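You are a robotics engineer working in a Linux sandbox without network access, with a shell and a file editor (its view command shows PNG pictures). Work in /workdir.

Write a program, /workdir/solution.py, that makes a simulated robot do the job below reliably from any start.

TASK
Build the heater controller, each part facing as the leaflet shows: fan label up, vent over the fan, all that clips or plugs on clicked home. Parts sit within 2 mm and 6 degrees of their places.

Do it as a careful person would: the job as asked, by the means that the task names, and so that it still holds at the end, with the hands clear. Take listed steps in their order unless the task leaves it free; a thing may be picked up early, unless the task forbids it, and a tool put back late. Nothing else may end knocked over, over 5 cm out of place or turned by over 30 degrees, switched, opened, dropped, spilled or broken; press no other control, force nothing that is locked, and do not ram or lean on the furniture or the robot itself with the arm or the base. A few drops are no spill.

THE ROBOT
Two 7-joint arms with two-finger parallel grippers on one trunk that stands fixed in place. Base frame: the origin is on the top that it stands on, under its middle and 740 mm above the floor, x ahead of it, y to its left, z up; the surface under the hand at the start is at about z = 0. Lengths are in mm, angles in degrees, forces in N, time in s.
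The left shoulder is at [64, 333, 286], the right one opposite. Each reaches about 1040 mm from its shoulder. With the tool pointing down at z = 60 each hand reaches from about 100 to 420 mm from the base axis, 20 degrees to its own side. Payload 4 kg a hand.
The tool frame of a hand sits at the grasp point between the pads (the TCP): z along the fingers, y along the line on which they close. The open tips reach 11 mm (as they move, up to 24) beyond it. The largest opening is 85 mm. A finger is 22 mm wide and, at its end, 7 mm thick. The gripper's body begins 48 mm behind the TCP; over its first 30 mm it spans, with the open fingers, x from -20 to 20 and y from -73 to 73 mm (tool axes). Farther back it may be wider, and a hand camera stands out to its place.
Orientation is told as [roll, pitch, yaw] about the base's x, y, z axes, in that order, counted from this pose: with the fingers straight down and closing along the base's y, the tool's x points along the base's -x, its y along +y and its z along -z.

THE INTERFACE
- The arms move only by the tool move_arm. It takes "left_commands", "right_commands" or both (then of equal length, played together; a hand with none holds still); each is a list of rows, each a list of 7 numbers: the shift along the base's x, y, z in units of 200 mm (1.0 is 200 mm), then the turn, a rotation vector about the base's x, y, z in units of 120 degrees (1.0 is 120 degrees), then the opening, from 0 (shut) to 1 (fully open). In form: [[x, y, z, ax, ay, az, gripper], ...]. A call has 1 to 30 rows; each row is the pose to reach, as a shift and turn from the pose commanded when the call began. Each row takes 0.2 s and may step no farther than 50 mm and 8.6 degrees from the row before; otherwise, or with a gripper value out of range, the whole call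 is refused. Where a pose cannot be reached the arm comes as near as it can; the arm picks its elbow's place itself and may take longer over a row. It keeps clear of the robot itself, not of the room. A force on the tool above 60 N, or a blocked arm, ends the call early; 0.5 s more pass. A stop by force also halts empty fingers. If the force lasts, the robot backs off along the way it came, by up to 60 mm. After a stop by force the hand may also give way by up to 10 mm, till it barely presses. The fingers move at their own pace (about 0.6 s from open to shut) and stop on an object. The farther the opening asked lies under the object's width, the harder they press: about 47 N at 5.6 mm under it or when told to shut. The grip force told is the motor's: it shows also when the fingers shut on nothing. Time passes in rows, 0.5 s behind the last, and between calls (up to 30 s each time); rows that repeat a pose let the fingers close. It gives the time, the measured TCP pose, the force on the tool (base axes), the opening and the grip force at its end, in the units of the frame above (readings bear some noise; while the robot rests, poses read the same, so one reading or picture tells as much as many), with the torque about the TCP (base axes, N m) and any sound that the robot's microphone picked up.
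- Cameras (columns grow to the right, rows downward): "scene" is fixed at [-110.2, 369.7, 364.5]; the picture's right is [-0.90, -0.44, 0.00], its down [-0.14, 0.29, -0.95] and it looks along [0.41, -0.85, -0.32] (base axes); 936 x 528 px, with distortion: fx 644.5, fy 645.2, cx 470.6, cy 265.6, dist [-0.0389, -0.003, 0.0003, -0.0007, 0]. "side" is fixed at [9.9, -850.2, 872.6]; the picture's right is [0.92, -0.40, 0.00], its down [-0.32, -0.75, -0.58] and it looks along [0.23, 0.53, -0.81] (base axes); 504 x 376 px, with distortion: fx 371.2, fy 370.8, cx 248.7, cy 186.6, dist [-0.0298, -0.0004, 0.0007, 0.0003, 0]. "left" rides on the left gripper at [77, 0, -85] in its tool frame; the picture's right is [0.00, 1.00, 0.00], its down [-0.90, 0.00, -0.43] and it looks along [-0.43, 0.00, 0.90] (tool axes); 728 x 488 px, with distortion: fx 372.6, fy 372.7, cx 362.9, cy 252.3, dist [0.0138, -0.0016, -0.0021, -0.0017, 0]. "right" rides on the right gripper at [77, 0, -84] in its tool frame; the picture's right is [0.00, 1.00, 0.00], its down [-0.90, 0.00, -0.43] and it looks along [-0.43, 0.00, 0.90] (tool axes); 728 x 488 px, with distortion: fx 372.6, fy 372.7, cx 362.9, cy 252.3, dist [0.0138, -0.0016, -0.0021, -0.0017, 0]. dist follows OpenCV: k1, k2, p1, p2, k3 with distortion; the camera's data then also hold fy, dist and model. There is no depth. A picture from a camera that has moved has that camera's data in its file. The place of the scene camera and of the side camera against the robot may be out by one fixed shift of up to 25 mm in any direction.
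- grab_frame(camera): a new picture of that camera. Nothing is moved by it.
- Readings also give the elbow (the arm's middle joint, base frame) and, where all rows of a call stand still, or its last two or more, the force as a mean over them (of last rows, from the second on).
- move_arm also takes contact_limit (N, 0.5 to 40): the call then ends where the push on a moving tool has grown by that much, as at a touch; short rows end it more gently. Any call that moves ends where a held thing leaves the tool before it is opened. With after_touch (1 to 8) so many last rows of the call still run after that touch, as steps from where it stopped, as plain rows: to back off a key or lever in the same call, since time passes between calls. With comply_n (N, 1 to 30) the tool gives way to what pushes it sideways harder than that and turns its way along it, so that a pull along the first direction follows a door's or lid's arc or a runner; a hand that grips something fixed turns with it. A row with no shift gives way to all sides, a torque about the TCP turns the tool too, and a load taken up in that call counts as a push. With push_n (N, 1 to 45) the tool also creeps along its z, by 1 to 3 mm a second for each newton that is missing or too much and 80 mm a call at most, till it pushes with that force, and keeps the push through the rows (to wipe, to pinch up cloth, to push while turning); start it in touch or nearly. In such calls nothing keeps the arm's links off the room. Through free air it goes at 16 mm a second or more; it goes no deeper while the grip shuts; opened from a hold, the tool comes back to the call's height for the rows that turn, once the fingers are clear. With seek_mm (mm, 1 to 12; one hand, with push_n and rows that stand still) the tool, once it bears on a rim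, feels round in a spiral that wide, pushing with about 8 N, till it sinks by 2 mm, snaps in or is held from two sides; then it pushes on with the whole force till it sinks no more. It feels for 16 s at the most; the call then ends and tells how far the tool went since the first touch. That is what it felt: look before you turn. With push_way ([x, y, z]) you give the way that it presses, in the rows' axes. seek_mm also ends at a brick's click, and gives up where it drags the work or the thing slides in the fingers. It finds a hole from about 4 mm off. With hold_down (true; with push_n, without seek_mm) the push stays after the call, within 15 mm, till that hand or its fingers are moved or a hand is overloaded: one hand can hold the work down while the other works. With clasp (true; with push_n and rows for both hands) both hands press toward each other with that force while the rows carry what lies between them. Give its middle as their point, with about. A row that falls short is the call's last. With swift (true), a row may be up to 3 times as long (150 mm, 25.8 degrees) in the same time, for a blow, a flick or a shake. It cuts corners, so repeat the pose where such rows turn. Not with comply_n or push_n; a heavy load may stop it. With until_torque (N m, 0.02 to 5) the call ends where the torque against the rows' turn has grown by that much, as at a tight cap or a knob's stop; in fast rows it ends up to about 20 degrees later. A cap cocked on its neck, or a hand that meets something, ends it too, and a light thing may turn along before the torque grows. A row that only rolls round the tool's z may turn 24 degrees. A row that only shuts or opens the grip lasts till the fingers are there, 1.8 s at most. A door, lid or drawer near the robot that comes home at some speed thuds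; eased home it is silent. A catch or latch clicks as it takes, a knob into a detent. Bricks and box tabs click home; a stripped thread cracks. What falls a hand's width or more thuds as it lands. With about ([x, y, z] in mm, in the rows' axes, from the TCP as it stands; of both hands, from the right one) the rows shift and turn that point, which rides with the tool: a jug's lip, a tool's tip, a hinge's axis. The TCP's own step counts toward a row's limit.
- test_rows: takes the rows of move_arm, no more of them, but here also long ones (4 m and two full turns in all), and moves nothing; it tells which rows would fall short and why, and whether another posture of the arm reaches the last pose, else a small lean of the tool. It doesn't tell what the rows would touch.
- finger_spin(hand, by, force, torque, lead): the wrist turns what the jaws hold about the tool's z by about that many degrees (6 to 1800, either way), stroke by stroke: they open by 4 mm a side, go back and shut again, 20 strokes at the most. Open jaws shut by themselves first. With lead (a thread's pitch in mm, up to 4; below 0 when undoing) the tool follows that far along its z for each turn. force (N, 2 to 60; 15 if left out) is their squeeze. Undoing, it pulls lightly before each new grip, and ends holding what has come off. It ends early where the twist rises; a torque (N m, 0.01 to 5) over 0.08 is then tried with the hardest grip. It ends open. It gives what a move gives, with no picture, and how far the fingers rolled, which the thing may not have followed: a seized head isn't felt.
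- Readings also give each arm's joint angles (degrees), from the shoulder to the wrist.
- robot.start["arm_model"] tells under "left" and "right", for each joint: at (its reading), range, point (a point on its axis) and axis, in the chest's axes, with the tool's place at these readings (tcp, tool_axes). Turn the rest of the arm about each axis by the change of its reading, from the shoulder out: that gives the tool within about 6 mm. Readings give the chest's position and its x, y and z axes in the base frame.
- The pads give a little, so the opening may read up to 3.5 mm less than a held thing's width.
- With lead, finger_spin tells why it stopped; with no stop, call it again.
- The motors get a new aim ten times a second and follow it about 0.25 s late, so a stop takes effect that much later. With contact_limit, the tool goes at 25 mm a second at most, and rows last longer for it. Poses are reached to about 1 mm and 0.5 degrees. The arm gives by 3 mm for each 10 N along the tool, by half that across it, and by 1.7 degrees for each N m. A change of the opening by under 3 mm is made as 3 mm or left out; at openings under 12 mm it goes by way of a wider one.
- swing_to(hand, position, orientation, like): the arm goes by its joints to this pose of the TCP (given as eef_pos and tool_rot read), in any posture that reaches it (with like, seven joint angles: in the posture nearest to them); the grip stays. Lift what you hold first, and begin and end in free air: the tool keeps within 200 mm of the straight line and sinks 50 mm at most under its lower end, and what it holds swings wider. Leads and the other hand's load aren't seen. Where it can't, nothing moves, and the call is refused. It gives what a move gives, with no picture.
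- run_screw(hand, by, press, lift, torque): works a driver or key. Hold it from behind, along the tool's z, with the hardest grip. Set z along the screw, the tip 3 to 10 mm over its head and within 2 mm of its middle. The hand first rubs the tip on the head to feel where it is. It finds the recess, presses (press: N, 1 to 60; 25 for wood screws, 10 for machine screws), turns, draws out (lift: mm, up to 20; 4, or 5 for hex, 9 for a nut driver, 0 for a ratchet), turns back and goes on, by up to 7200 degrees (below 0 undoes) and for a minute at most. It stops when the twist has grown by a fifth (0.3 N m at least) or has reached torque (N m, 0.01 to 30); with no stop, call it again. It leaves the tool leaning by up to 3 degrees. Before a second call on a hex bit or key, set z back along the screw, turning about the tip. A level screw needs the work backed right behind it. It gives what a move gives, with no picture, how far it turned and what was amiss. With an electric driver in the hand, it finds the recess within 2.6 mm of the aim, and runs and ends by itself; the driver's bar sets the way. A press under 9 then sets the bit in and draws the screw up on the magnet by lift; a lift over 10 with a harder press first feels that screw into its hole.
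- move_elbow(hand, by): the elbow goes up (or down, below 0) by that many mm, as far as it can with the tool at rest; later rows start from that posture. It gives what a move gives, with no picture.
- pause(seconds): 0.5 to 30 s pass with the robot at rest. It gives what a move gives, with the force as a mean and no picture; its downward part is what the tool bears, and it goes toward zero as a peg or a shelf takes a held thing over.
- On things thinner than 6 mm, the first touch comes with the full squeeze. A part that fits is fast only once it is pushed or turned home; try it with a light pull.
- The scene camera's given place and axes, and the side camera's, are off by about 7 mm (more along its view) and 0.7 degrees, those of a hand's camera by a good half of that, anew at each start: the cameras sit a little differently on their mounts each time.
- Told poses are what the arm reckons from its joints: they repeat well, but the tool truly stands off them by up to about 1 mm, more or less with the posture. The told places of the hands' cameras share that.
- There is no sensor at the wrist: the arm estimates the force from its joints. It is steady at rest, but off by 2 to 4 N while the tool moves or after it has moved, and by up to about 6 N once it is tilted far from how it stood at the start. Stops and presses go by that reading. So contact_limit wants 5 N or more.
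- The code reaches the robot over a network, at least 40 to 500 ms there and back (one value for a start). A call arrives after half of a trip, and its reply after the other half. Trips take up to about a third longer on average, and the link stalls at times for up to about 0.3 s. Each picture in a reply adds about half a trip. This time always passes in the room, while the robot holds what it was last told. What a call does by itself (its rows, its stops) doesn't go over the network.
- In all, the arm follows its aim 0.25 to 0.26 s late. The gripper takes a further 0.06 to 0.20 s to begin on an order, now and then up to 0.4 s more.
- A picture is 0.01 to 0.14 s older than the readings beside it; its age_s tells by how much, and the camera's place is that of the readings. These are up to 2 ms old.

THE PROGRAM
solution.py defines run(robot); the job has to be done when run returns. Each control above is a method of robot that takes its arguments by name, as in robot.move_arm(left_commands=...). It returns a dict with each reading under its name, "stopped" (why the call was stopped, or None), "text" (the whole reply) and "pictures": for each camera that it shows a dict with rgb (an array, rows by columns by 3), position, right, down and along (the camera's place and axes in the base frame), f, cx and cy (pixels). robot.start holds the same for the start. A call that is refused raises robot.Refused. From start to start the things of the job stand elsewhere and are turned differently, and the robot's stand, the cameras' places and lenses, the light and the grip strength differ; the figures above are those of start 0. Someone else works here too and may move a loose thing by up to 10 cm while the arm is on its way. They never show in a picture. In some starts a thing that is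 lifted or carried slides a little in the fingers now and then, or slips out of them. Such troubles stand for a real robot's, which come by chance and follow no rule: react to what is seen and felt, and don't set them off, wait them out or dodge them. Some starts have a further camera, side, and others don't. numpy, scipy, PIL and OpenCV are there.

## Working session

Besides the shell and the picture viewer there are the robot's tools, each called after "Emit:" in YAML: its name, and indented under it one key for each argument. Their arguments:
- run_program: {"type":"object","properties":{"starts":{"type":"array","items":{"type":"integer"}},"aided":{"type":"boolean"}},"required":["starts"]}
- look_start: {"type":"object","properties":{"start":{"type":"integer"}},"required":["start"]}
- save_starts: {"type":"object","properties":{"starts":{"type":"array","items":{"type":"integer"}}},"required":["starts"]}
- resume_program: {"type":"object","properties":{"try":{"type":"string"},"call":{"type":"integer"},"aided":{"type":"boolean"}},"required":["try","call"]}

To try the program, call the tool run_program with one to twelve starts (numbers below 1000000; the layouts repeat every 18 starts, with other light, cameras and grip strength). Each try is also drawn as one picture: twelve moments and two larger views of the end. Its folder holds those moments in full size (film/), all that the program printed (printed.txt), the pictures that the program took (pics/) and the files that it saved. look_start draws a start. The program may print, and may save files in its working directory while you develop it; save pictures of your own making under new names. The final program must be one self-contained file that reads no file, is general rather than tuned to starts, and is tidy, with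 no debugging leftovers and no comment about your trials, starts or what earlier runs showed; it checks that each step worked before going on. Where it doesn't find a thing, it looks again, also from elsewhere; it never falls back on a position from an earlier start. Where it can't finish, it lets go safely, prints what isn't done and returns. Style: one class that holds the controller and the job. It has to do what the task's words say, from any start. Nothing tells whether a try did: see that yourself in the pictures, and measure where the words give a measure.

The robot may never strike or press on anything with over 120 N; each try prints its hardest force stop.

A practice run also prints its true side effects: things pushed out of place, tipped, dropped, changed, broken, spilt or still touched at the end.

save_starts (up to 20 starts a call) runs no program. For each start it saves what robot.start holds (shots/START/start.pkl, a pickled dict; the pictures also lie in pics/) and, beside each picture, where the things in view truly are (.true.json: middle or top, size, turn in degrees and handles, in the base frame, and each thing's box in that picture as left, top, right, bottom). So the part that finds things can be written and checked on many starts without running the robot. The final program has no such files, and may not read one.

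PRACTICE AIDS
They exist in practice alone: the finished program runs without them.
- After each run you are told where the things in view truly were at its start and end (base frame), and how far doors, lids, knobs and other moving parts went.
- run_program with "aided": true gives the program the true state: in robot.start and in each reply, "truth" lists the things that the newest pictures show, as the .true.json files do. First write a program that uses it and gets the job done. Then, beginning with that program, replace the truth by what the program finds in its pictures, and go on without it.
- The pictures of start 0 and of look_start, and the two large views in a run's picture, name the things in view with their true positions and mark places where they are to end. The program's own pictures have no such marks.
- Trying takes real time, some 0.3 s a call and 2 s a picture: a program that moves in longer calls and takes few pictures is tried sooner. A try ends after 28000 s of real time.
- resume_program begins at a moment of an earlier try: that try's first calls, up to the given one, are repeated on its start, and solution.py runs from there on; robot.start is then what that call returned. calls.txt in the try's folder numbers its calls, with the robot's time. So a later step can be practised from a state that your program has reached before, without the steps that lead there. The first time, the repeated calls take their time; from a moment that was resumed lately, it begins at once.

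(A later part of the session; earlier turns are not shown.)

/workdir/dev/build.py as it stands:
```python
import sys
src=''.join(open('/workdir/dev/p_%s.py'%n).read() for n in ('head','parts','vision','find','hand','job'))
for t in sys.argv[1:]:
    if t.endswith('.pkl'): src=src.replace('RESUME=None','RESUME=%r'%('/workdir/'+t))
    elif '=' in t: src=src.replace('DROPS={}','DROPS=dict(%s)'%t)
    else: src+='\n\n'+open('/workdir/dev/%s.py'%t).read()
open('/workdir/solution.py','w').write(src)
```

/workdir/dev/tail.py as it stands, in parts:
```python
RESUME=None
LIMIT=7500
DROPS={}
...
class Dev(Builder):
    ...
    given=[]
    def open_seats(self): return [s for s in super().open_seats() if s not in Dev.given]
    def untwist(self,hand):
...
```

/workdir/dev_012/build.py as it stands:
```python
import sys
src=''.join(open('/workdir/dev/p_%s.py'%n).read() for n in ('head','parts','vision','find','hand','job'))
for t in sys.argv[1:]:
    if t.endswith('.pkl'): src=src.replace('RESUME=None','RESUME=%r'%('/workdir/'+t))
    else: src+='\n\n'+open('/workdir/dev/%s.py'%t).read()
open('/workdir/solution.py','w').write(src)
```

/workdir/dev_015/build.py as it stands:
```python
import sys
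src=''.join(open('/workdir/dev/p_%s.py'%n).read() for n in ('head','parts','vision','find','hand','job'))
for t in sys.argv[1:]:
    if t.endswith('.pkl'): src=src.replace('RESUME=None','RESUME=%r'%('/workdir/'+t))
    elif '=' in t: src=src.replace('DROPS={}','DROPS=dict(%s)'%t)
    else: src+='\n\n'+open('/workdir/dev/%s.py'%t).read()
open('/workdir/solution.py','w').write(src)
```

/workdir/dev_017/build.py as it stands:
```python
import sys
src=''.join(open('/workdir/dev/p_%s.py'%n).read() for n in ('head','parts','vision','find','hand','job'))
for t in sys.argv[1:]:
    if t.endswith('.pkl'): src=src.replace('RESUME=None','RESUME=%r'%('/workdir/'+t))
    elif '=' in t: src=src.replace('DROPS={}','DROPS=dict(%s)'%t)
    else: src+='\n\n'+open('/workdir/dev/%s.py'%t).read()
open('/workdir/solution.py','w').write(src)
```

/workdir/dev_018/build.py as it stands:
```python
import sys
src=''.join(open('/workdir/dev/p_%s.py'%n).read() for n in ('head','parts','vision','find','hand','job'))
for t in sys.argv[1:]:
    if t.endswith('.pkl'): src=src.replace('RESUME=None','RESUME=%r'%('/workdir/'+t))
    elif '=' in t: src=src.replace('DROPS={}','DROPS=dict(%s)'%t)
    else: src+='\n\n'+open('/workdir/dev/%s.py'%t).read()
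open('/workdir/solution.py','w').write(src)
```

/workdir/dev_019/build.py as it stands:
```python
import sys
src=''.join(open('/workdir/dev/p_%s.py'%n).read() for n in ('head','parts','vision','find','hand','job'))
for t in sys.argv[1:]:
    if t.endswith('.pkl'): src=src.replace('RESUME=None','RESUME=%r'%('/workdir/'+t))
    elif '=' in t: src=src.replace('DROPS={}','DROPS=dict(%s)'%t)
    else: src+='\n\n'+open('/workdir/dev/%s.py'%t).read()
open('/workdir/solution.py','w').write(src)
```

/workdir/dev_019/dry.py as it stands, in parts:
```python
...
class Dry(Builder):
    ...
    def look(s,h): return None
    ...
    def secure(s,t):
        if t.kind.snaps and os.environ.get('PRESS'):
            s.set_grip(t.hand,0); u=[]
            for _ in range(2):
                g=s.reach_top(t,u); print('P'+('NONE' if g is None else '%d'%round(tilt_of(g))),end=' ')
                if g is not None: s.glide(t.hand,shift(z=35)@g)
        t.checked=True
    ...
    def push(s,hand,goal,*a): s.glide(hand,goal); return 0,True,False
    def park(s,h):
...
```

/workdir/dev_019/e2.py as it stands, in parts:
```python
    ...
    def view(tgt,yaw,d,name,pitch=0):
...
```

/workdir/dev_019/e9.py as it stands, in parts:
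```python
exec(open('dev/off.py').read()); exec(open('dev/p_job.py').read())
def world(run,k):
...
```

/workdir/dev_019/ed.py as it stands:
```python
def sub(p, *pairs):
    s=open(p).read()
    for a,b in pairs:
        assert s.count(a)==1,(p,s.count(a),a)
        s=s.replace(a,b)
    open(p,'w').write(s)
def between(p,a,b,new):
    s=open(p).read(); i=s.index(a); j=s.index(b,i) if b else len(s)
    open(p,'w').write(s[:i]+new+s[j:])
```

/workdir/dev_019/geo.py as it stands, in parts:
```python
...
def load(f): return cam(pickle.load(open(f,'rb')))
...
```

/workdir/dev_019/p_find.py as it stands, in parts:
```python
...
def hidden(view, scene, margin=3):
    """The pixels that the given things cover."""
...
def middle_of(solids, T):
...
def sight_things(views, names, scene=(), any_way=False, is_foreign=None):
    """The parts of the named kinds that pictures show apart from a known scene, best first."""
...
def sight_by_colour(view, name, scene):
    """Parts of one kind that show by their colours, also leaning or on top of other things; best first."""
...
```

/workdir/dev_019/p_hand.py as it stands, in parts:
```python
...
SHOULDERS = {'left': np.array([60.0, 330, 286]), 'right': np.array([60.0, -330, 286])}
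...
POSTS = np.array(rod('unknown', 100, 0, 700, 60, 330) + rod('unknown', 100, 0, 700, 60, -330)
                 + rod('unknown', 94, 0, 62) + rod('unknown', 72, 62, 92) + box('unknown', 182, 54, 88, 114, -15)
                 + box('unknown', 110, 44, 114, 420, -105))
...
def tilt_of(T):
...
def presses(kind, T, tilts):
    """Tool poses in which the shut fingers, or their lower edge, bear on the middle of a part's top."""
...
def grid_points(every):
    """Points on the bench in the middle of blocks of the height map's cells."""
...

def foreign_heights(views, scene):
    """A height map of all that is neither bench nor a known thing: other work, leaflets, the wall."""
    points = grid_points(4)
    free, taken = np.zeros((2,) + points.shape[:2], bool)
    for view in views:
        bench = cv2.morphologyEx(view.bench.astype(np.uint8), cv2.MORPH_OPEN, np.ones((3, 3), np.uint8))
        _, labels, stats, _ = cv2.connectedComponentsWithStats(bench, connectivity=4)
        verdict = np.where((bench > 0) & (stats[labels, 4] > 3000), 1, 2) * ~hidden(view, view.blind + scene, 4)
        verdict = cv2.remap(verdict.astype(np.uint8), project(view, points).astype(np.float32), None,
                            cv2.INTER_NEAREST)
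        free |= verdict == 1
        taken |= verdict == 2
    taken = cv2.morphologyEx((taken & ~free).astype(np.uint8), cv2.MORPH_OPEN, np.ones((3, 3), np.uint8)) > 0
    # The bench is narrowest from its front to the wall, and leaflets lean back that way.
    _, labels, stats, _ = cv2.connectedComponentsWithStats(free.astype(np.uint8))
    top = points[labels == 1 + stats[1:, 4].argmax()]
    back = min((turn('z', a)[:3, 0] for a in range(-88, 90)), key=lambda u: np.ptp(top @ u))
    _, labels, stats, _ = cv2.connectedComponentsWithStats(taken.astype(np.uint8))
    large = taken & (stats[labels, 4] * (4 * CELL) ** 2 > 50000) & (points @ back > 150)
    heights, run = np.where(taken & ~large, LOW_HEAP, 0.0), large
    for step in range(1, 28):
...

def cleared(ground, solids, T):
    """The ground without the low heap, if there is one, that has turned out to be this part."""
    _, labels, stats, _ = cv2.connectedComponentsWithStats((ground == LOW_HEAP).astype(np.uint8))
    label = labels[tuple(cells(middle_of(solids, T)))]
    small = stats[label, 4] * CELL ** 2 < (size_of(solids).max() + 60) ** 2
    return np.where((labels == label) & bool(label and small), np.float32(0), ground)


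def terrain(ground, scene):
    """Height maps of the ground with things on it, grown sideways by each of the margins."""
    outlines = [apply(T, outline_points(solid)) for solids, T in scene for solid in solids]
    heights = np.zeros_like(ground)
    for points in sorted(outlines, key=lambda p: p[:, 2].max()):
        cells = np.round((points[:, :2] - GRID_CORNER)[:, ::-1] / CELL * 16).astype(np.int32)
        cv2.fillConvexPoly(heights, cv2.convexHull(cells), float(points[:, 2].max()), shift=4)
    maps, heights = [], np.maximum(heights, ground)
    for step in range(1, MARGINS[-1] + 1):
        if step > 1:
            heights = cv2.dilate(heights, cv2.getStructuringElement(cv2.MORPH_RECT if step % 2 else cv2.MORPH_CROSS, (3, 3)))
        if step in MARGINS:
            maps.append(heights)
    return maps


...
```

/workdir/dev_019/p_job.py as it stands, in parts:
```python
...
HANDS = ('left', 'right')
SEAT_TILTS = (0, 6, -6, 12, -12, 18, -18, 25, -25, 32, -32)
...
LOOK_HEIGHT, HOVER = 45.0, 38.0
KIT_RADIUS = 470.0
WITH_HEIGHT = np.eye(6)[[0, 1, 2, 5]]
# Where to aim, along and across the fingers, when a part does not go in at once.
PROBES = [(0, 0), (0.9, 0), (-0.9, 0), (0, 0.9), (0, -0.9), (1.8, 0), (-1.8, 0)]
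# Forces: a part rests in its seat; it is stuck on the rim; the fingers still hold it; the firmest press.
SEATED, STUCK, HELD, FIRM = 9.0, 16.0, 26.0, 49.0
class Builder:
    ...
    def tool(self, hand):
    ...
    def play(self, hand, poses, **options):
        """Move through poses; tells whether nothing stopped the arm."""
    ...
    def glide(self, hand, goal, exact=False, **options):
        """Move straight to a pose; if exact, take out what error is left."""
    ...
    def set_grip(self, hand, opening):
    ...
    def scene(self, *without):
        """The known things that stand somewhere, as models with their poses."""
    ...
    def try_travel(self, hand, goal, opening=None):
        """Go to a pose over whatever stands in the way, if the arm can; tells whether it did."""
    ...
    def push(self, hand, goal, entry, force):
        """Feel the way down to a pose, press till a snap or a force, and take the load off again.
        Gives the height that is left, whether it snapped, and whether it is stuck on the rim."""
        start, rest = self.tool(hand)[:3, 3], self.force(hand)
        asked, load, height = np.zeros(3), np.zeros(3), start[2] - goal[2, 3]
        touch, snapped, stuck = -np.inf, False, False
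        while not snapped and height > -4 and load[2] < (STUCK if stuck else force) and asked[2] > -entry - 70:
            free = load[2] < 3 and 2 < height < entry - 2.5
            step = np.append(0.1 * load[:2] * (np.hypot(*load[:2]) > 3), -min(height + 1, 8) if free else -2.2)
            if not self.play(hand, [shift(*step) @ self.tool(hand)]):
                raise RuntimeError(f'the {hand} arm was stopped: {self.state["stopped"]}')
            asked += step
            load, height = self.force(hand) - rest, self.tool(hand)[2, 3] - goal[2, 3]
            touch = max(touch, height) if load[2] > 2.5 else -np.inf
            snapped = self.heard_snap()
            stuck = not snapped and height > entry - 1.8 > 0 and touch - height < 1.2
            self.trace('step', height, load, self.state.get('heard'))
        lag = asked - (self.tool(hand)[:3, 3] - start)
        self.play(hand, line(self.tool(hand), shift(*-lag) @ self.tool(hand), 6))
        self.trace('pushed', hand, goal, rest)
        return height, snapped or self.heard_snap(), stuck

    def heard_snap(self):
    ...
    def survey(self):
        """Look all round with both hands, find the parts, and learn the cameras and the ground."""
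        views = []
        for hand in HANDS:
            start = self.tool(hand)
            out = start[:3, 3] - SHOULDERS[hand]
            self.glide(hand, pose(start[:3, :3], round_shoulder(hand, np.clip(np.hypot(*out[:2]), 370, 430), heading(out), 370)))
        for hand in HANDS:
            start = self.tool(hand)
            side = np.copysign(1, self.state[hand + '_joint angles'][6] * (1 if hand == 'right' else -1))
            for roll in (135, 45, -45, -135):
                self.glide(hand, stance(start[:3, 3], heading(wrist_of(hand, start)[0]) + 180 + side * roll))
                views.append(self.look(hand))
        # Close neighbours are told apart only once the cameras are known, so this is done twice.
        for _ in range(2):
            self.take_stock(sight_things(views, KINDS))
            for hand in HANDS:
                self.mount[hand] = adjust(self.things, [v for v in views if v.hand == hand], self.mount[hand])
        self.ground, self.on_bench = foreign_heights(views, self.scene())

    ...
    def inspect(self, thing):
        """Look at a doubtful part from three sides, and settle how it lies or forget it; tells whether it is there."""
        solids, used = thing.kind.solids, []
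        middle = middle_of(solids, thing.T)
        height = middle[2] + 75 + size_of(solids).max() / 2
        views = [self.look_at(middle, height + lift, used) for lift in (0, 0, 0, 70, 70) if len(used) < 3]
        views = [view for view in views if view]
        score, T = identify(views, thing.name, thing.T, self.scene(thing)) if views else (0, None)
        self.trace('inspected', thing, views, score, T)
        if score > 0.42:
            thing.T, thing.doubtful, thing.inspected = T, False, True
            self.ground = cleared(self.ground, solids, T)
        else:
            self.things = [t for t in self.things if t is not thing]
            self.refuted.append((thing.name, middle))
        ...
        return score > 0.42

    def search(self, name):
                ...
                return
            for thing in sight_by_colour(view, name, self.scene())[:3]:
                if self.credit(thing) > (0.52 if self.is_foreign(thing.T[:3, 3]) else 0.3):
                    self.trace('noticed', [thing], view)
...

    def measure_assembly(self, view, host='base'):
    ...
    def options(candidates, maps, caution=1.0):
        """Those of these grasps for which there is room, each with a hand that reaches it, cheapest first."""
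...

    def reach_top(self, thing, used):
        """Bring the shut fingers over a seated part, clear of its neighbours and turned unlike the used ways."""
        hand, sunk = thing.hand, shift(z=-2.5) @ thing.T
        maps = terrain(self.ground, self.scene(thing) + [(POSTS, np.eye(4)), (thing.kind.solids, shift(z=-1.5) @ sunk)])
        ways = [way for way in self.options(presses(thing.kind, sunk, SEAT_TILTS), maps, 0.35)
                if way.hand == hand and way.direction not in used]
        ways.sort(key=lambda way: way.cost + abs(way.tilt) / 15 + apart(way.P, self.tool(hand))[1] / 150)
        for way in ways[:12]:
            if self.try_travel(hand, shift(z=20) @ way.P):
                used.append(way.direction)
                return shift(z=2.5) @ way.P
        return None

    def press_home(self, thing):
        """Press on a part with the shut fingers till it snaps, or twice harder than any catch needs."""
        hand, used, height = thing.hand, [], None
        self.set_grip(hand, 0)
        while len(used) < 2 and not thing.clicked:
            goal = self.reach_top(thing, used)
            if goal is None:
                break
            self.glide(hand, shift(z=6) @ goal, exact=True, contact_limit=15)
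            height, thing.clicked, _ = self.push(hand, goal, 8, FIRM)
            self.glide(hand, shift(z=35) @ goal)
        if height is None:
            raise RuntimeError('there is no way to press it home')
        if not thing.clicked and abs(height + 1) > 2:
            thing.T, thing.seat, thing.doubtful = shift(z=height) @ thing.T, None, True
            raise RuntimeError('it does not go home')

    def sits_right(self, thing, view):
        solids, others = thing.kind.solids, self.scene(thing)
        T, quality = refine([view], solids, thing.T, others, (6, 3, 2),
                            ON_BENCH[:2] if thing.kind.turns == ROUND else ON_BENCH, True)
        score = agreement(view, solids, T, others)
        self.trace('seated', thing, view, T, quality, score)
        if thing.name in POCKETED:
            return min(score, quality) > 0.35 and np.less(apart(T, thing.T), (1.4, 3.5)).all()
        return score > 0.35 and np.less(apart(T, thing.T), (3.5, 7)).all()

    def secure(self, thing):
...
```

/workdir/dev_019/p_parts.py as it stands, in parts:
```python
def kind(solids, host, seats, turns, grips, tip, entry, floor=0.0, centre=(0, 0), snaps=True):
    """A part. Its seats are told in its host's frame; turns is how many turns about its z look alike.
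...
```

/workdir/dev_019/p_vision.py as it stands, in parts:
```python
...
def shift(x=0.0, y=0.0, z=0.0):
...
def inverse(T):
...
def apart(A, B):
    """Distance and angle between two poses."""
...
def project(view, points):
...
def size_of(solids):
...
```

View /tmp/a.png

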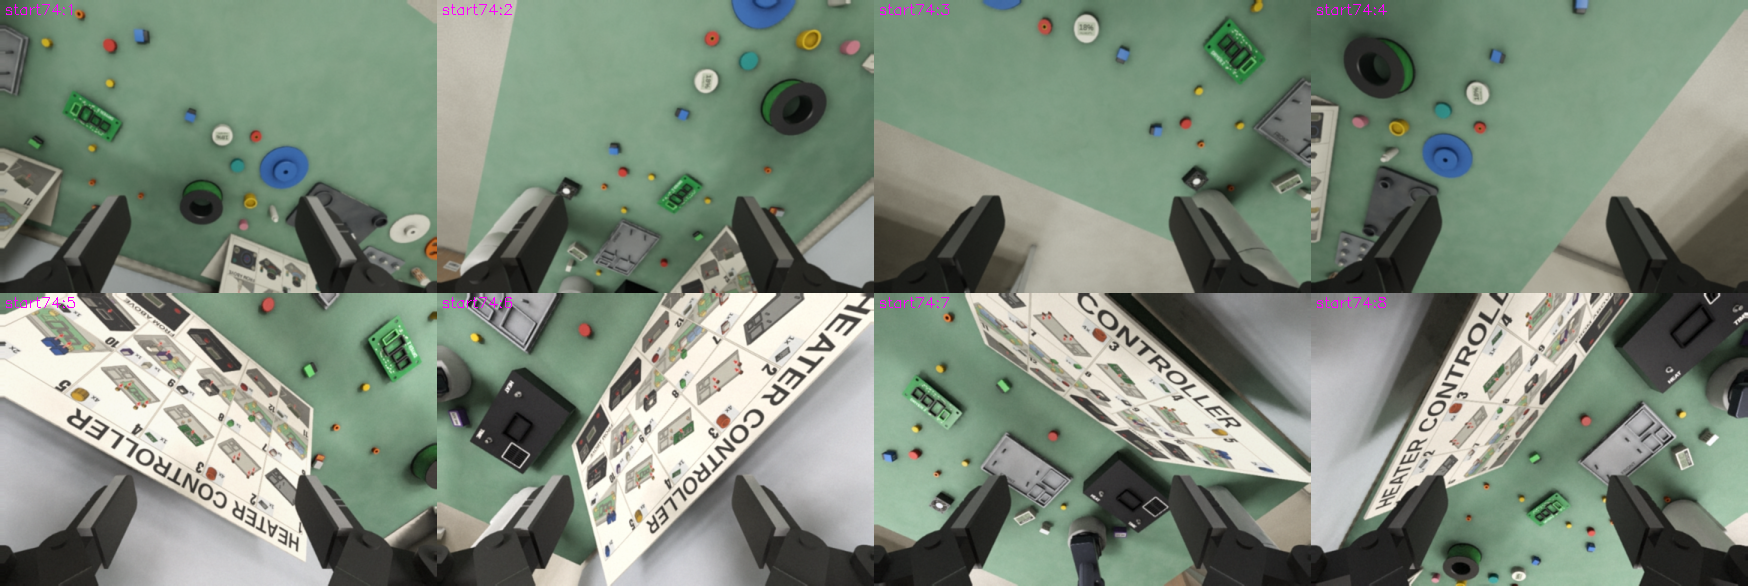

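```bash
cd /workdir && python3 - <<'E'
exec(open('dev/ed.py').read())
H='dev/p_hand.py'; J='dev/p_job.py'
between(H,'def foreign_heights(','    taken = cv2.morphologyEx((taken',
'''def bench_seen(view, scene=()):
    """For each block of the height map: 1 where a picture shows bare bench, 2 where it shows something unknown."""
    bench = cv2.morphologyEx(view.bench.astype(np.uint8), cv2.MORPH_OPEN, np.ones((3, 3), np.uint8))
    _, labels, stats, _ = cv2.connectedComponentsWithStats(bench, connectivity=4)
    verdict = np.where((bench > 0) & (stats[labels, 4] > 3000), 1, 2) * ~hidden(view, view.blind + list(scene), 4)
    return cv2.remap(verdict.astype(np.uint8), project(view, grid_points(4)).astype(np.float32), None,
                     cv2.INTER_NEAREST)


def foreign_heights(views, scene):
    """A height map of all that is neither bench nor a known thing: other work, leaflets, the wall."""
    points, verdicts = grid_points(4), np.array([bench_seen(view, scene) for view in views])
    free, taken = (verdicts == 1).any(0), (verdicts == 2).any(0)
''')
between(H,'def cleared(','def terrain(',
'''def cleared(ground, views, solids, T):
    """The ground without what has turned out to be this part, or bare bench close to it."""
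    near = np.linalg.norm((grid_points(4) - middle_of(solids, T))[..., :2], axis=2) < size_of(solids).max() / 2 + 45
    bare = near & np.any([bench_seen(view) == 1 for view in views], axis=0)
    own = terrain(np.zeros_like(ground), [(solids, T)])[2] > 0
    return np.where(own | bare.repeat(4, 0).repeat(4, 1), np.float32(0), ground)


''')
sub(J,
("self.ground = cleared(self.ground, solids, T)","self.ground = cleared(self.ground, views, solids, T)"),
("for roll in (135, 45, -45, -135):","for roll in range(145, -146, -58):"),
("""            for thing in sight_by_colour(view, name, self.scene())[:3]:
""","""            scene = self.scene()
            for thing in sight_things([view], [name], scene, True)[:2] + sight_by_colour(view, name, scene)[:3]:
"""),
("""            if not self.play(hand, [shift(*step) @ self.tool(hand)]):
                raise RuntimeError(f'the {hand} arm was stopped: {self.state["stopped"]}')
""","""            if not self.play(hand, [shift(*step) @ self.tool(hand)]):
                if load[2] > HELD:
                    return height, self.heard_snap(), False
                raise RuntimeError(f'the {hand} arm was stopped: {self.state["stopped"]}')
"""),
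("""        \"\"\"Feel the way down to a pose, press till a snap or a force, and take the load off again.
""","""        \"\"\"Feel the way down to a pose, press till a snap, a force or the arm's limit, and take the load off again.
"""),
("KIT_RADIUS = 470.0\n","KIT_RADIUS = 470.0\n# Stretched farther from its shoulder, an arm gives up before it presses firmly.\nFIRM_REACH = 580.0\n"),
)
between(J,'    def reach_top(','    def sits_right(',
'''    def reach_top(self, thing, used):
        """Bring shut fingers over a seated part, clear of its neighbours and unlike the used ways.
        Gives the way, with the tool's pose on the part told in the part's frame; or None."""
        def cost(way):
            stretch = max(0, np.linalg.norm((way.P[:3, 3] - SHOULDERS[way.hand])[:2]) - FIRM_REACH)
            return (way.cost + abs(way.tilt) / 15 + apart(way.P, self.tool(way.hand))[1] / 150
                    + 3 * (way.hand != thing.hand) + len(used) * stretch / 8)

        sunk = shift(z=-2.5) @ thing.T
        maps = terrain(self.ground, self.scene(thing) + [(POSTS, np.eye(4)), (thing.kind.solids, shift(z=-1.5) @ sunk)])
        ways = [way for way in self.options(presses(thing.kind, sunk, SEAT_TILTS), maps, 0.35)
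                if (way.hand, way.direction) not in used]
        for way in sorted(ways, key=cost)[:16]:
            self.park(HANDS[way.hand == 'left'])
            self.set_grip(way.hand, 0)
            if self.try_travel(way.hand, shift(z=HOVER) @ way.P):
                used.append((way.hand, way.direction))
                way.P = inverse(sunk) @ way.P
                return way
        return None

    def press_home(self, thing):
        """Press on a part with shut fingers till it snaps, or twice harder than any catch needs."""
        hand, used, height, firm = thing.hand, [], None, 0
        while len(used) < 4 and firm < 2 and not thing.clicked:
            way = self.reach_top(thing, used)
            if way is None:
                break
            if way.hand != hand:
                hand = way.hand
                self.measure_assembly(self.look(hand))
            goal = thing.T @ way.P
            self.glide(hand, shift(z=18) @ goal)
            self.glide(hand, shift(z=6) @ goal, exact=True, contact_limit=15)
            height, thing.clicked, _ = self.push(hand, goal, 8, FIRM)
            firm += not self.state['stopped']
            self.glide(hand, shift(z=HOVER) @ goal)
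        if height is None:
            raise RuntimeError('there is no way to press it home')
        if not thing.clicked and abs(height + 1) > 2:
            thing.T, thing.seat, thing.doubtful = shift(z=height) @ thing.T, None, True
            raise RuntimeError('it does not go home')

''')
sub('dev/dry.py',("""                g=s.reach_top(t,u); print('P'+('NONE' if g is None else '%d'%round(tilt_of(g))),end=' ')
                if g is not None: s.glide(t.hand,shift(z=35)@g)""","""                g=s.reach_top(t,u); print('P'+('NONE' if g is None else '%s%d/%d'%(g.hand[0],g.tilt,np.linalg.norm((t.T[:3,3]-SHOULDERS[g.hand])[:2]))),end=' ')"""))
E
grep -n LOW_HEAP dev/p_*.py; ls /tmp/world*.pkl; PRESS=1 python3 dev/dry.py 0 3 8
```

```text
dev/p_hand.py:250:LOW_HEAP = 60.0
dev/p_hand.py:283:    heights, run = np.where(taken & ~large, LOW_HEAP, 0.0), large
/tmp/world0.pkl
/tmp/world1.pkl
/tmp/world10.pkl
/tmp/world12.pkl
/tmp/world14.pkl
/tmp/world2.pkl
/tmp/world3.pkl
/tmp/world4.pkl
/tmp/world6.pkl
/tmp/world8.pkl
0: [l90] spa:r(1) [r-90] spa:l(1) spa:l18(4) spa:l18(4) [l90] boa:r(1) cli:r(0) Pr0/286 Pr0/286 [r-90] cli:l(1) Pl0/693 [l90] Pr-6/244 cli:r(0) Pr0/297 Pr0/297 cli:r-32(6) Pr-6/256 Pr-6/256 [r-90] rel:r>0(11) rel:r-39>90(7) rel:r(0) Pr0/265 Pr0/265 [r-90] rel:l18>0(12) rel:l>0(11) rel:l-39>90(8) [l90] rel:r(2) Pr6/266 Pr6/266 rad:r(1) Pr6/269 Pr0/269 plu:r-45>90(8) plu:r(1) Pr-6/273 Pr-6/273 fan:r(0) sen:r-18(3) pow:r(1) hoo:r(0) Pr0/272 Pr0/272 dis:r(0) Pr0/272 Pr0/272 kno:r-6(1) Pr-6/235 Pr-6/235 kno:r-12(2) Pr0/266 Pr0/266  sim 603 real 18
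3: [l90] spa:r(1) spa:r(1) [r-90] spa:l-12(3) spa:l-6(2) boa:l-6(2) cli:l(1) Pl0/270 Pl0/270 cli:l(0) Pl0/300 Pl0/300 [l90] cli:r(1) Pr0/489 Pr0/489 cli:r(1) Pr0/479 Pr0/479 [r-90] rel:l-45>90(8) rel:l(0) Pl0/273 Pl0/273 rel:l>0(11) rel:l-45>90(8) rel:l(2) Pl-6/260 Pl-6/260 rad:l-6(4) Pl-6/248 Pl-6/248 [l90] plu:r-39>90(8) plu:r(1) Pr-6/469 Pr6/469 fan:r(0) sen:r(0) [r-90] pow:l-12(5) [l90] hoo:r(1) Pr0/467 Pr0/467 dis:r(0) Pr0/467 Pr0/467 kno:r(0) Pr0/400 Pr0/400 kno:r-6(1) Pr0/522 Pr0/522  sim 625 real 22
8: [l90] [r25] spa:l(1) spa:l(1) spa:l(1) [l90] spa:r12(4) boa:r(0) [r25] cli:l(1) Pl0/370 Pl0/370 cli:l(1) Pl0/330 Pl0/330 cli:l(1) Pl0/351 Pl0/351 cli:l(0) Pl0/309 Pl0/309 rel:l-45>90(7) rel:l(0) Pl0/345 Pl0/345 rel:l-39>90(8) rel:l6(2) Pl-6/339 Pl-6/339 [l90] rad:r(2) Pr-6/552 Pr0/552 plu:r45>-90(8) plu:r>0(6) plu:r(2) Pr-6/533 Pr-6/533 fan:r(0) sen:r(0) pow:r(0) hoo:r(1) Pr0/536 Pr0/536 [r25] dis:l(1) Pl0/332 Pl0/332 [l90] kno:r(1) Pr0/604 Pr-6/604 kno:r(0) Pr0/485 Pr0/485  sim 510 real 18
```

```bash
cd /workdir && python3 dev/build.py tail runs/019_start49/s0336.pkl && sed -i 's/^LIMIT=7500/LIMIT=420/' solution.py && grep -n "^RESUME\|^LIMIT" solution.py
```

```text
1962:RESUME='/workdir/runs/019_start49/s0336.pkl'
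1963:LIMIT=420
```

Emit:
resume_program:
  try: "019_start49"
  call: 336

```text
start 49: the program ran to its end; ended at 500 s after 52 calls; force stops 0; side effects: ctl relay is still touched; picture: runs/021_start49/film.png
truly, at the start (base frame, mm): controller base middle [235.0, -422.0, 13.0], turned -93.0 degrees; controller board middle [340.0, -231.0, 17.0], turned -90.0 degrees; cooling fan middle [6.0, -551.0, 10.0], turned -135.0 degrees; power module middle [181.0, -635.0, 11.0], turned 40.0 degrees; humidity sensor middle [301.0, -548.0, 12.0], turned -24.0 degrees; board spacer middle [61.0, -570.0, 5.0], turned -94.0 degrees; board spacer middle [316.0, -100.0, 5.0], turned -112.0 degrees; board spacer middle [276.0, -98.0, 5.0], turned 166.0 degrees; board spacer middle [378.0, -407.0, 5.0], turned -171.0 degrees; board clip middle [418.0, -380.0, 6.0], turned 155.0 degrees; board clip middle [97.0, 21.0, 6.0], turned -89.0 degrees; board clip middle [272.0, -298.0, 6.0], turned -10.0 degrees; board clip middle [377.0, -78.0, 6.0], turned -89.0 degrees; relay middle [196.0, -248.0, 8.0], turned 26.0 degrees; relay middle [402.0, -170.0, 8.0], turned -78.0 degrees; radio module middle [265.0, -229.0, 9.0], turned 68.0 degrees
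truly, at the end (base frame, mm): controller base middle [236.0, -422.0, 13.0], turned -93.0 degrees; controller board middle [238.0, -395.0, 19.0], turned -93.0 degrees; cooling fan middle [6.0, -551.0, 10.0], turned -135.0 degrees; power module middle [181.0, -635.0, 11.0], turned 40.0 degrees; humidity sensor middle [301.0, -548.0, 12.0], turned -24.0 degrees; board spacer middle [214.0, -438.0, 10.0], turned -114.0 degrees; board spacer middle [257.0, -441.0, 10.0], turned 171.0 degrees; board clip middle [256.0, -441.0, 23.0], turned -118.0 degrees; board clip middle [214.0, -438.0, 23.0], turned -62.0 degrees; board clip middle [261.0, -351.0, 23.0], turned -14.0 degrees; board clip middle [219.0, -348.0, 23.0], turned -107.0 degrees; relay middle [196.0, -248.0, 8.0], turned 26.0 degrees; relay middle [239.0, -366.0, 38.0], turned -93.0 degrees; radio module middle [265.0, -229.0, 9.0], turned 68.0 degrees; terminal plug middle [136.0, -76.0, 6.0], turned 53.0 degrees; controller hood middle [325.0, -673.0, 27.0], turned -154.0 degrees
```

```bash
cd /workdir && cut -c1-300 runs/021_start49/log.txt | head -40
```

```text
== relay #1 t=430.8 real=365
 PLAN #2 relay right dir=90 tilt=-45 cost=7.3 stage roll 90 [ 397. -153.   26.] -> [ 329. -142.   29.]
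  v1 refit relay s=0.78 d [1.34 0.13 0.  ] -0.4 z 8.0
   elbow right t=452.2 [-18.6, 43.8, -18.3, 132.3, -62.1, 35.0, 164.7]
  v2 staged relay slide=-0.4 q=0.65 gap 18.7
  push 5.1:-0 2.9:-0 0.8:0 0.5:5 0.4:10 | left [0.15 0.27 0.61] [-0. -1.  0.]
   elbow right t=465.4 [-28.3, 32.9, -14.5, 127.5, -51.1, 39.2, 145.0]
   elbow right t=471.4 [-68.8, 25.0, 25.6, 92.4, -13.5, 65.7, 101.9]
 PLAN #34 relay left dir=270 tilt=6 cost=1.6 direct spin 0 [ 326. -121.   38.] -> [ 239. -363.   56.]
   elbow left t=482.2 [45.5, 41.4, -19.8, 94.5, 16.3, 40.9, 8.1]
  v3 refit relay s=0.72 d [ 0.13 -1.43  0.  ] 1.49 z 0.0
  v4 held relay slide=0.1 q=0.57 gap 18.7
  v4 refit assembly s=0.62 d [ 0.21  0.14 -0.61] -0.02 z -0.33
  v4 refit board s=0.56 d [ 0.04 -0.14  0.  ] 0.17 z 14.67
Traceback (most recent call last):
  File "solution.py", line 2077, in run
    try: b.build()
         ~~~~~~~^^
  File "solution.py", line 1937, in build
    self.fit(*self.open_seats()[0])
    ~~~~~~~~^^^^^^^^^^^^^^^^^^^^^^^
  File "solution.py", line 2024, in fit
    try: super().fit(name,seat)
         ~~~~~~~~~~~^^^^^^^^^^^
  File "solution.py", line 1920, in fit
    self.secure(placed[0]) if placed else self.bring(name, seat)
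                                          ~~~~~~~~~~^^^^^^^^^^^^
  File "solution.py", line 1882, in bring
    return self.insert(plan, seat)
           ~~~~~~~~~~~^^^^^^^^^^^^
  File "solution.py", line 1755, in insert
    self.glide(hand, shift(z=kind.entry + 2.5) @ goal, exact=True)
    ~~~~~~~~~~^^^^^^^^^^^^^^^^^^^^^^^^^^^^^^^^^^^^^^^^^^^^^^^^^^^^
  File "solution.py", line 1235, in glide
    self.follow(hand, [goal] * 3)
    ~~~~~~~~~~~^^^^^^^^^^^^^^^^^^
  File "solution.py", line 2038, in follow
    return super().follow(hand,poses,**o)
           ~~~~~~~~~~~~~~^^^^^^^^^^^^^^^^
  File "solution.py", line 1220, in follow
```

```bash
cd /workdir && python3 dev/build.py tail runs/019_start49/s0336.pkl && python3 - <<'E'
s=open('solution.py').read()
s=s.replace("    def open_seats(self): return [s for s in super().open_seats() if s not in Dev.given]","    def open_seats(self): return [s for s in super().open_seats() if s[0]=='relay']")
open('solution.py','w').write(s)
E
grep -c "s\[0\]=='relay'" solution.py
```

```text
1
```

Emit:
resume_program:
  try: "019_start49"
  call: 336

```text
start 49: the program ran to its end; ended at 703 s after 217 calls; force stops 0; side effects: none; picture: runs/022_start49/film.png
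truly, at the start (base frame, mm): controller base middle [235.0, -422.0, 13.0], turned -93.0 degrees; controller board middle [340.0, -231.0, 17.0], turned -90.0 degrees; cooling fan middle [6.0, -551.0, 10.0], turned -135.0 degrees; power module middle [181.0, -635.0, 11.0], turned 40.0 degrees; humidity sensor middle [301.0, -548.0, 12.0], turned -24.0 degrees; board spacer middle [61.0, -570.0, 5.0], turned -94.0 degrees; board spacer middle [316.0, -100.0, 5.0], turned -112.0 degrees; board spacer middle [276.0, -98.0, 5.0], turned 166.0 degrees; board spacer middle [378.0, -407.0, 5.0], turned -171.0 degrees; board clip middle [418.0, -380.0, 6.0], turned 155.0 degrees; board clip middle [97.0, 21.0, 6.0], turned -89.0 degrees; board clip middle [272.0, -298.0, 6.0], turned -10.0 degrees; board clip middle [377.0, -78.0, 6.0], turned -89.0 degrees; relay middle [196.0, -248.0, 8.0], turned 26.0 degrees; relay middle [402.0, -170.0, 8.0], turned -78.0 degrees; radio module middle [265.0, -229.0, 9.0], turned 68.0 degrees
truly, at the end (base frame, mm): controller base middle [236.0, -423.0, 13.0], turned -93.0 degrees; controller board middle [238.0, -395.0, 19.0], turned -93.0 degrees; cooling fan middle [6.0, -551.0, 10.0], turned -135.0 degrees; power module middle [181.0, -635.0, 11.0], turned 40.0 degrees; humidity sensor middle [301.0, -548.0, 12.0], turned -24.0 degrees; board clip middle [256.0, -441.0, 23.0], turned -118.0 degrees; board clip middle [215.0, -439.0, 23.0], turned -62.0 degrees; board clip middle [262.0, -351.0, 23.0], turned -14.0 degrees; board clip middle [220.0, -349.0, 23.0], turned -107.0 degrees; relay middle [238.0, -385.0, 28.0], turned 87.0 degrees; relay middle [240.0, -366.0, 29.0], turned -93.0 degrees; radio module middle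 [265.0, -229.0, 9.0], turned 68.0 degrees; terminal plug middle [136.0, -76.0, 6.0], turned 53.0 degrees; controller hood middle [325.0, -673.0, 27.0], turned -154.0 degrees; display module middle [103.0, -501.0, 10.0], turned 165.0 degrees; red control knob middle [393.0, -318.0, 7.0], turned 97.0 degrees
```

```bash
cd /workdir && cut -c1-420 runs/022_start49/log.txt | head -40
```

```text
== relay #1 t=430.8 real=1
 PLAN #2 relay right dir=90 tilt=-45 cost=7.3 stage roll 90 [ 397. -153.   26.] -> [ 329. -142.   29.]
  v1 refit relay s=0.75 d [ 1.37 -0.06  0.  ] -0.09 z 8.0
   elbow right t=452.7 [-9.4, 42.2, -5.4, 132.8, -68.2, 43.4, 171.4]
  v2 staged relay slide=-0.3 q=0.71 gap 18.7
  push 5.0:-1 2.6:1 0.8:0 0.0:5 -0.1:11 | left [ 0.15 -0.13  0.04] [-1.  0.  0.]
   elbow right t=471.4 [-67.7, 25.0, 26.7, 92.5, -13.5, 65.6, 102.0]
 PLAN #33 relay left dir=270 tilt=6 cost=1.6 direct spin 0 [ 326. -122.   38.] -> [ 239. -363.   56.]
   elbow left t=483.7 [45.4, 41.5, -20.3, 94.3, 17.2, 41.6, 6.9]
  v3 refit relay s=0.68 d [ 0.06 -1.06  0.  ] 2.46 z 0.0
  v4 held relay slide=-1.5 q=0.55 gap 19.1
  v4 refit assembly s=0.64 d [ 0.15  0.12 -0.63] -0.05 z -0.35
  v4 refit board s=0.54 d [ 0.05 -0.14  0.  ] 0.12 z 14.65
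  push [ 0.05 -0.25] 7.4:1 7.0:3 6.5:5 6.0:8 5.4:10 5.4:12 5.1:14 4.6:16 4.5:19(-1,4) 4.5:22(-1,6) 3.2:22(-1,5) 2.8:25(-1,7) 2.7:27(-1,6) | left [ 0.45 -0.65  3.15] [ 1. -0.  2.]
  v5 refit assembly s=0.68 d [-0.02 -0.26 -0.05] -0.15 z -0.4
  v5 seated relay q=0.72 a=0.90 [0.64 1.45 0.  ] -0.1
   #97 t=544.0 {} [240.5, -378.5, 65.7] F [0.7, 0.9, 0.8] gap 0.0 STOP: stopped in row 1 (left hand): the arm was blocked; the commanded pose is now the measured one  
   #98 t=544.8 {} [238.2, -373.8, 99.9] F [1.1, -0.9, -1.0] gap 0.0 STOP: None  
   #100 t=549.8 {} [478.0, 156.8, 191.8] F [0.7, -0.4, 0.0] gap 0.0 STOP: None  
   #101 t=555.2 {} [281.8, 655.4, 229.9] F [0.3, -1.1, -0.4] gap 0.0 STOP: None  
   #102 t=557.4 {} [59.9, 789.6, 229.8] F [0.9, 0.1, -1.0] gap 0.0 STOP: None  
   #103 t=559.0 {} [59.5, -790.1, 229.8] F [3.0, 1.4, 2.9] gap 0.0 STOP: None  
   #105 t=563.4 {} [236.1, -365.9, 100.7] F [1.5, 1.2, 0.1] gap 0.0 STOP: None  
  v6 refit assembly s=0.52 d [0.65 0.21 0.91] 0.0 z 0.51
   #108 t=566.6 {} [236.7, -365.4, 84.1] F [0.8, 1.9, 4.3] gap 0.0 STOP: None  
   #109 t=568.1 {'contact_limit': 15} [236.9, -366.0, 71.6] F [0.5, 1.2, 3.5] gap 0.0 STOP: None  
   #110 t=569.3 {} [237.9, -365.4, 72.7] F [0.6, 1.9, 3.3] gap 0.0 STOP: None  
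   #111 t=570.5 {} [236.7, -366.0, 71.4] F [0.4, 1.2, 3.1] gap 0.0 STOP: None  
   #112 t=571.7 {} [237.8, -365.7, 72.3] F [0.3, 0.3, 2.3] gap 0.0 STOP: None  
   #113 t=572.5 {} [237.4, -365.3, 70.2] F [1.2, 0.9, 2.1] gap 0.0 STOP: None  
   #114 t=573.4 {} [237.7, -365.2, 67.5] F [0.5, 1.3, 11.3] gap 0.0 STOP: None  
   #115 t=574.2 {} [237.7, -365.1, 67.3] F [0.1, 0.6, 18.6] gap 0.0 STOP: None  
   #116 t=575.0 {} [237.6, -364.2, 67.3] F [0.4, 3.4, 25.5] gap 0.0 STOP: None  
   #117 t=575.8 {} [237.6, -364.0, 67.2] F [0.8, 4.8, 31.4] gap 0.0 STOP: None  
   #118 t=576.6 {} [237.8, -362.9, 66.1] F [1.1, 6.8, 34.8] gap 0.0 STOP: None  
   #119 t=577.6 {} [237.5, -362.5, 66.7] F [0.3, 0.9, 7.4] gap 0.0 STOP: None  
  push 4.1:0 3.3:5 3.2:7 3.1:11 3.1:13(-2,4) 3.0:15(-1,4) 3.0:17(-1,5) 2.9:20(-1,4) 2.9:22(-2,4) 2.9:24(-1,4) 2.1:25 2.0:28 1.9:29 1.7:31 1.3:33 1.3:36(-2,4) 1.3:38 4.2:-0 1.5:9 1.3:16 1.3:23 1.2:29(0,4) 0.1:32(1,6)<snap> | left [0.37 3.15 0.74] [0. 1. 5.]
   #120 t=578.4 {} [237.0, -366.2, 103.8] F [0.5, 2.4, 2.0] gap 0.0 STOP: None  
== relay #120 t=578.4 real=249
   #122 t=583.3 {} [59.2, -789.9, 228.7] F [1.2, 0.7, 3.5] gap 0.0 STOP: None  
```

```bash
cd /workdir && python3 dev/build.py tail && grep -n "^RESUME\|^LIMIT\|^DROPS" solution.py && rm -rf dev_023 && cp -r dev dev_023
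```

```text
1962:RESUME=None
1963:LIMIT=7500
1964:DROPS={}
```

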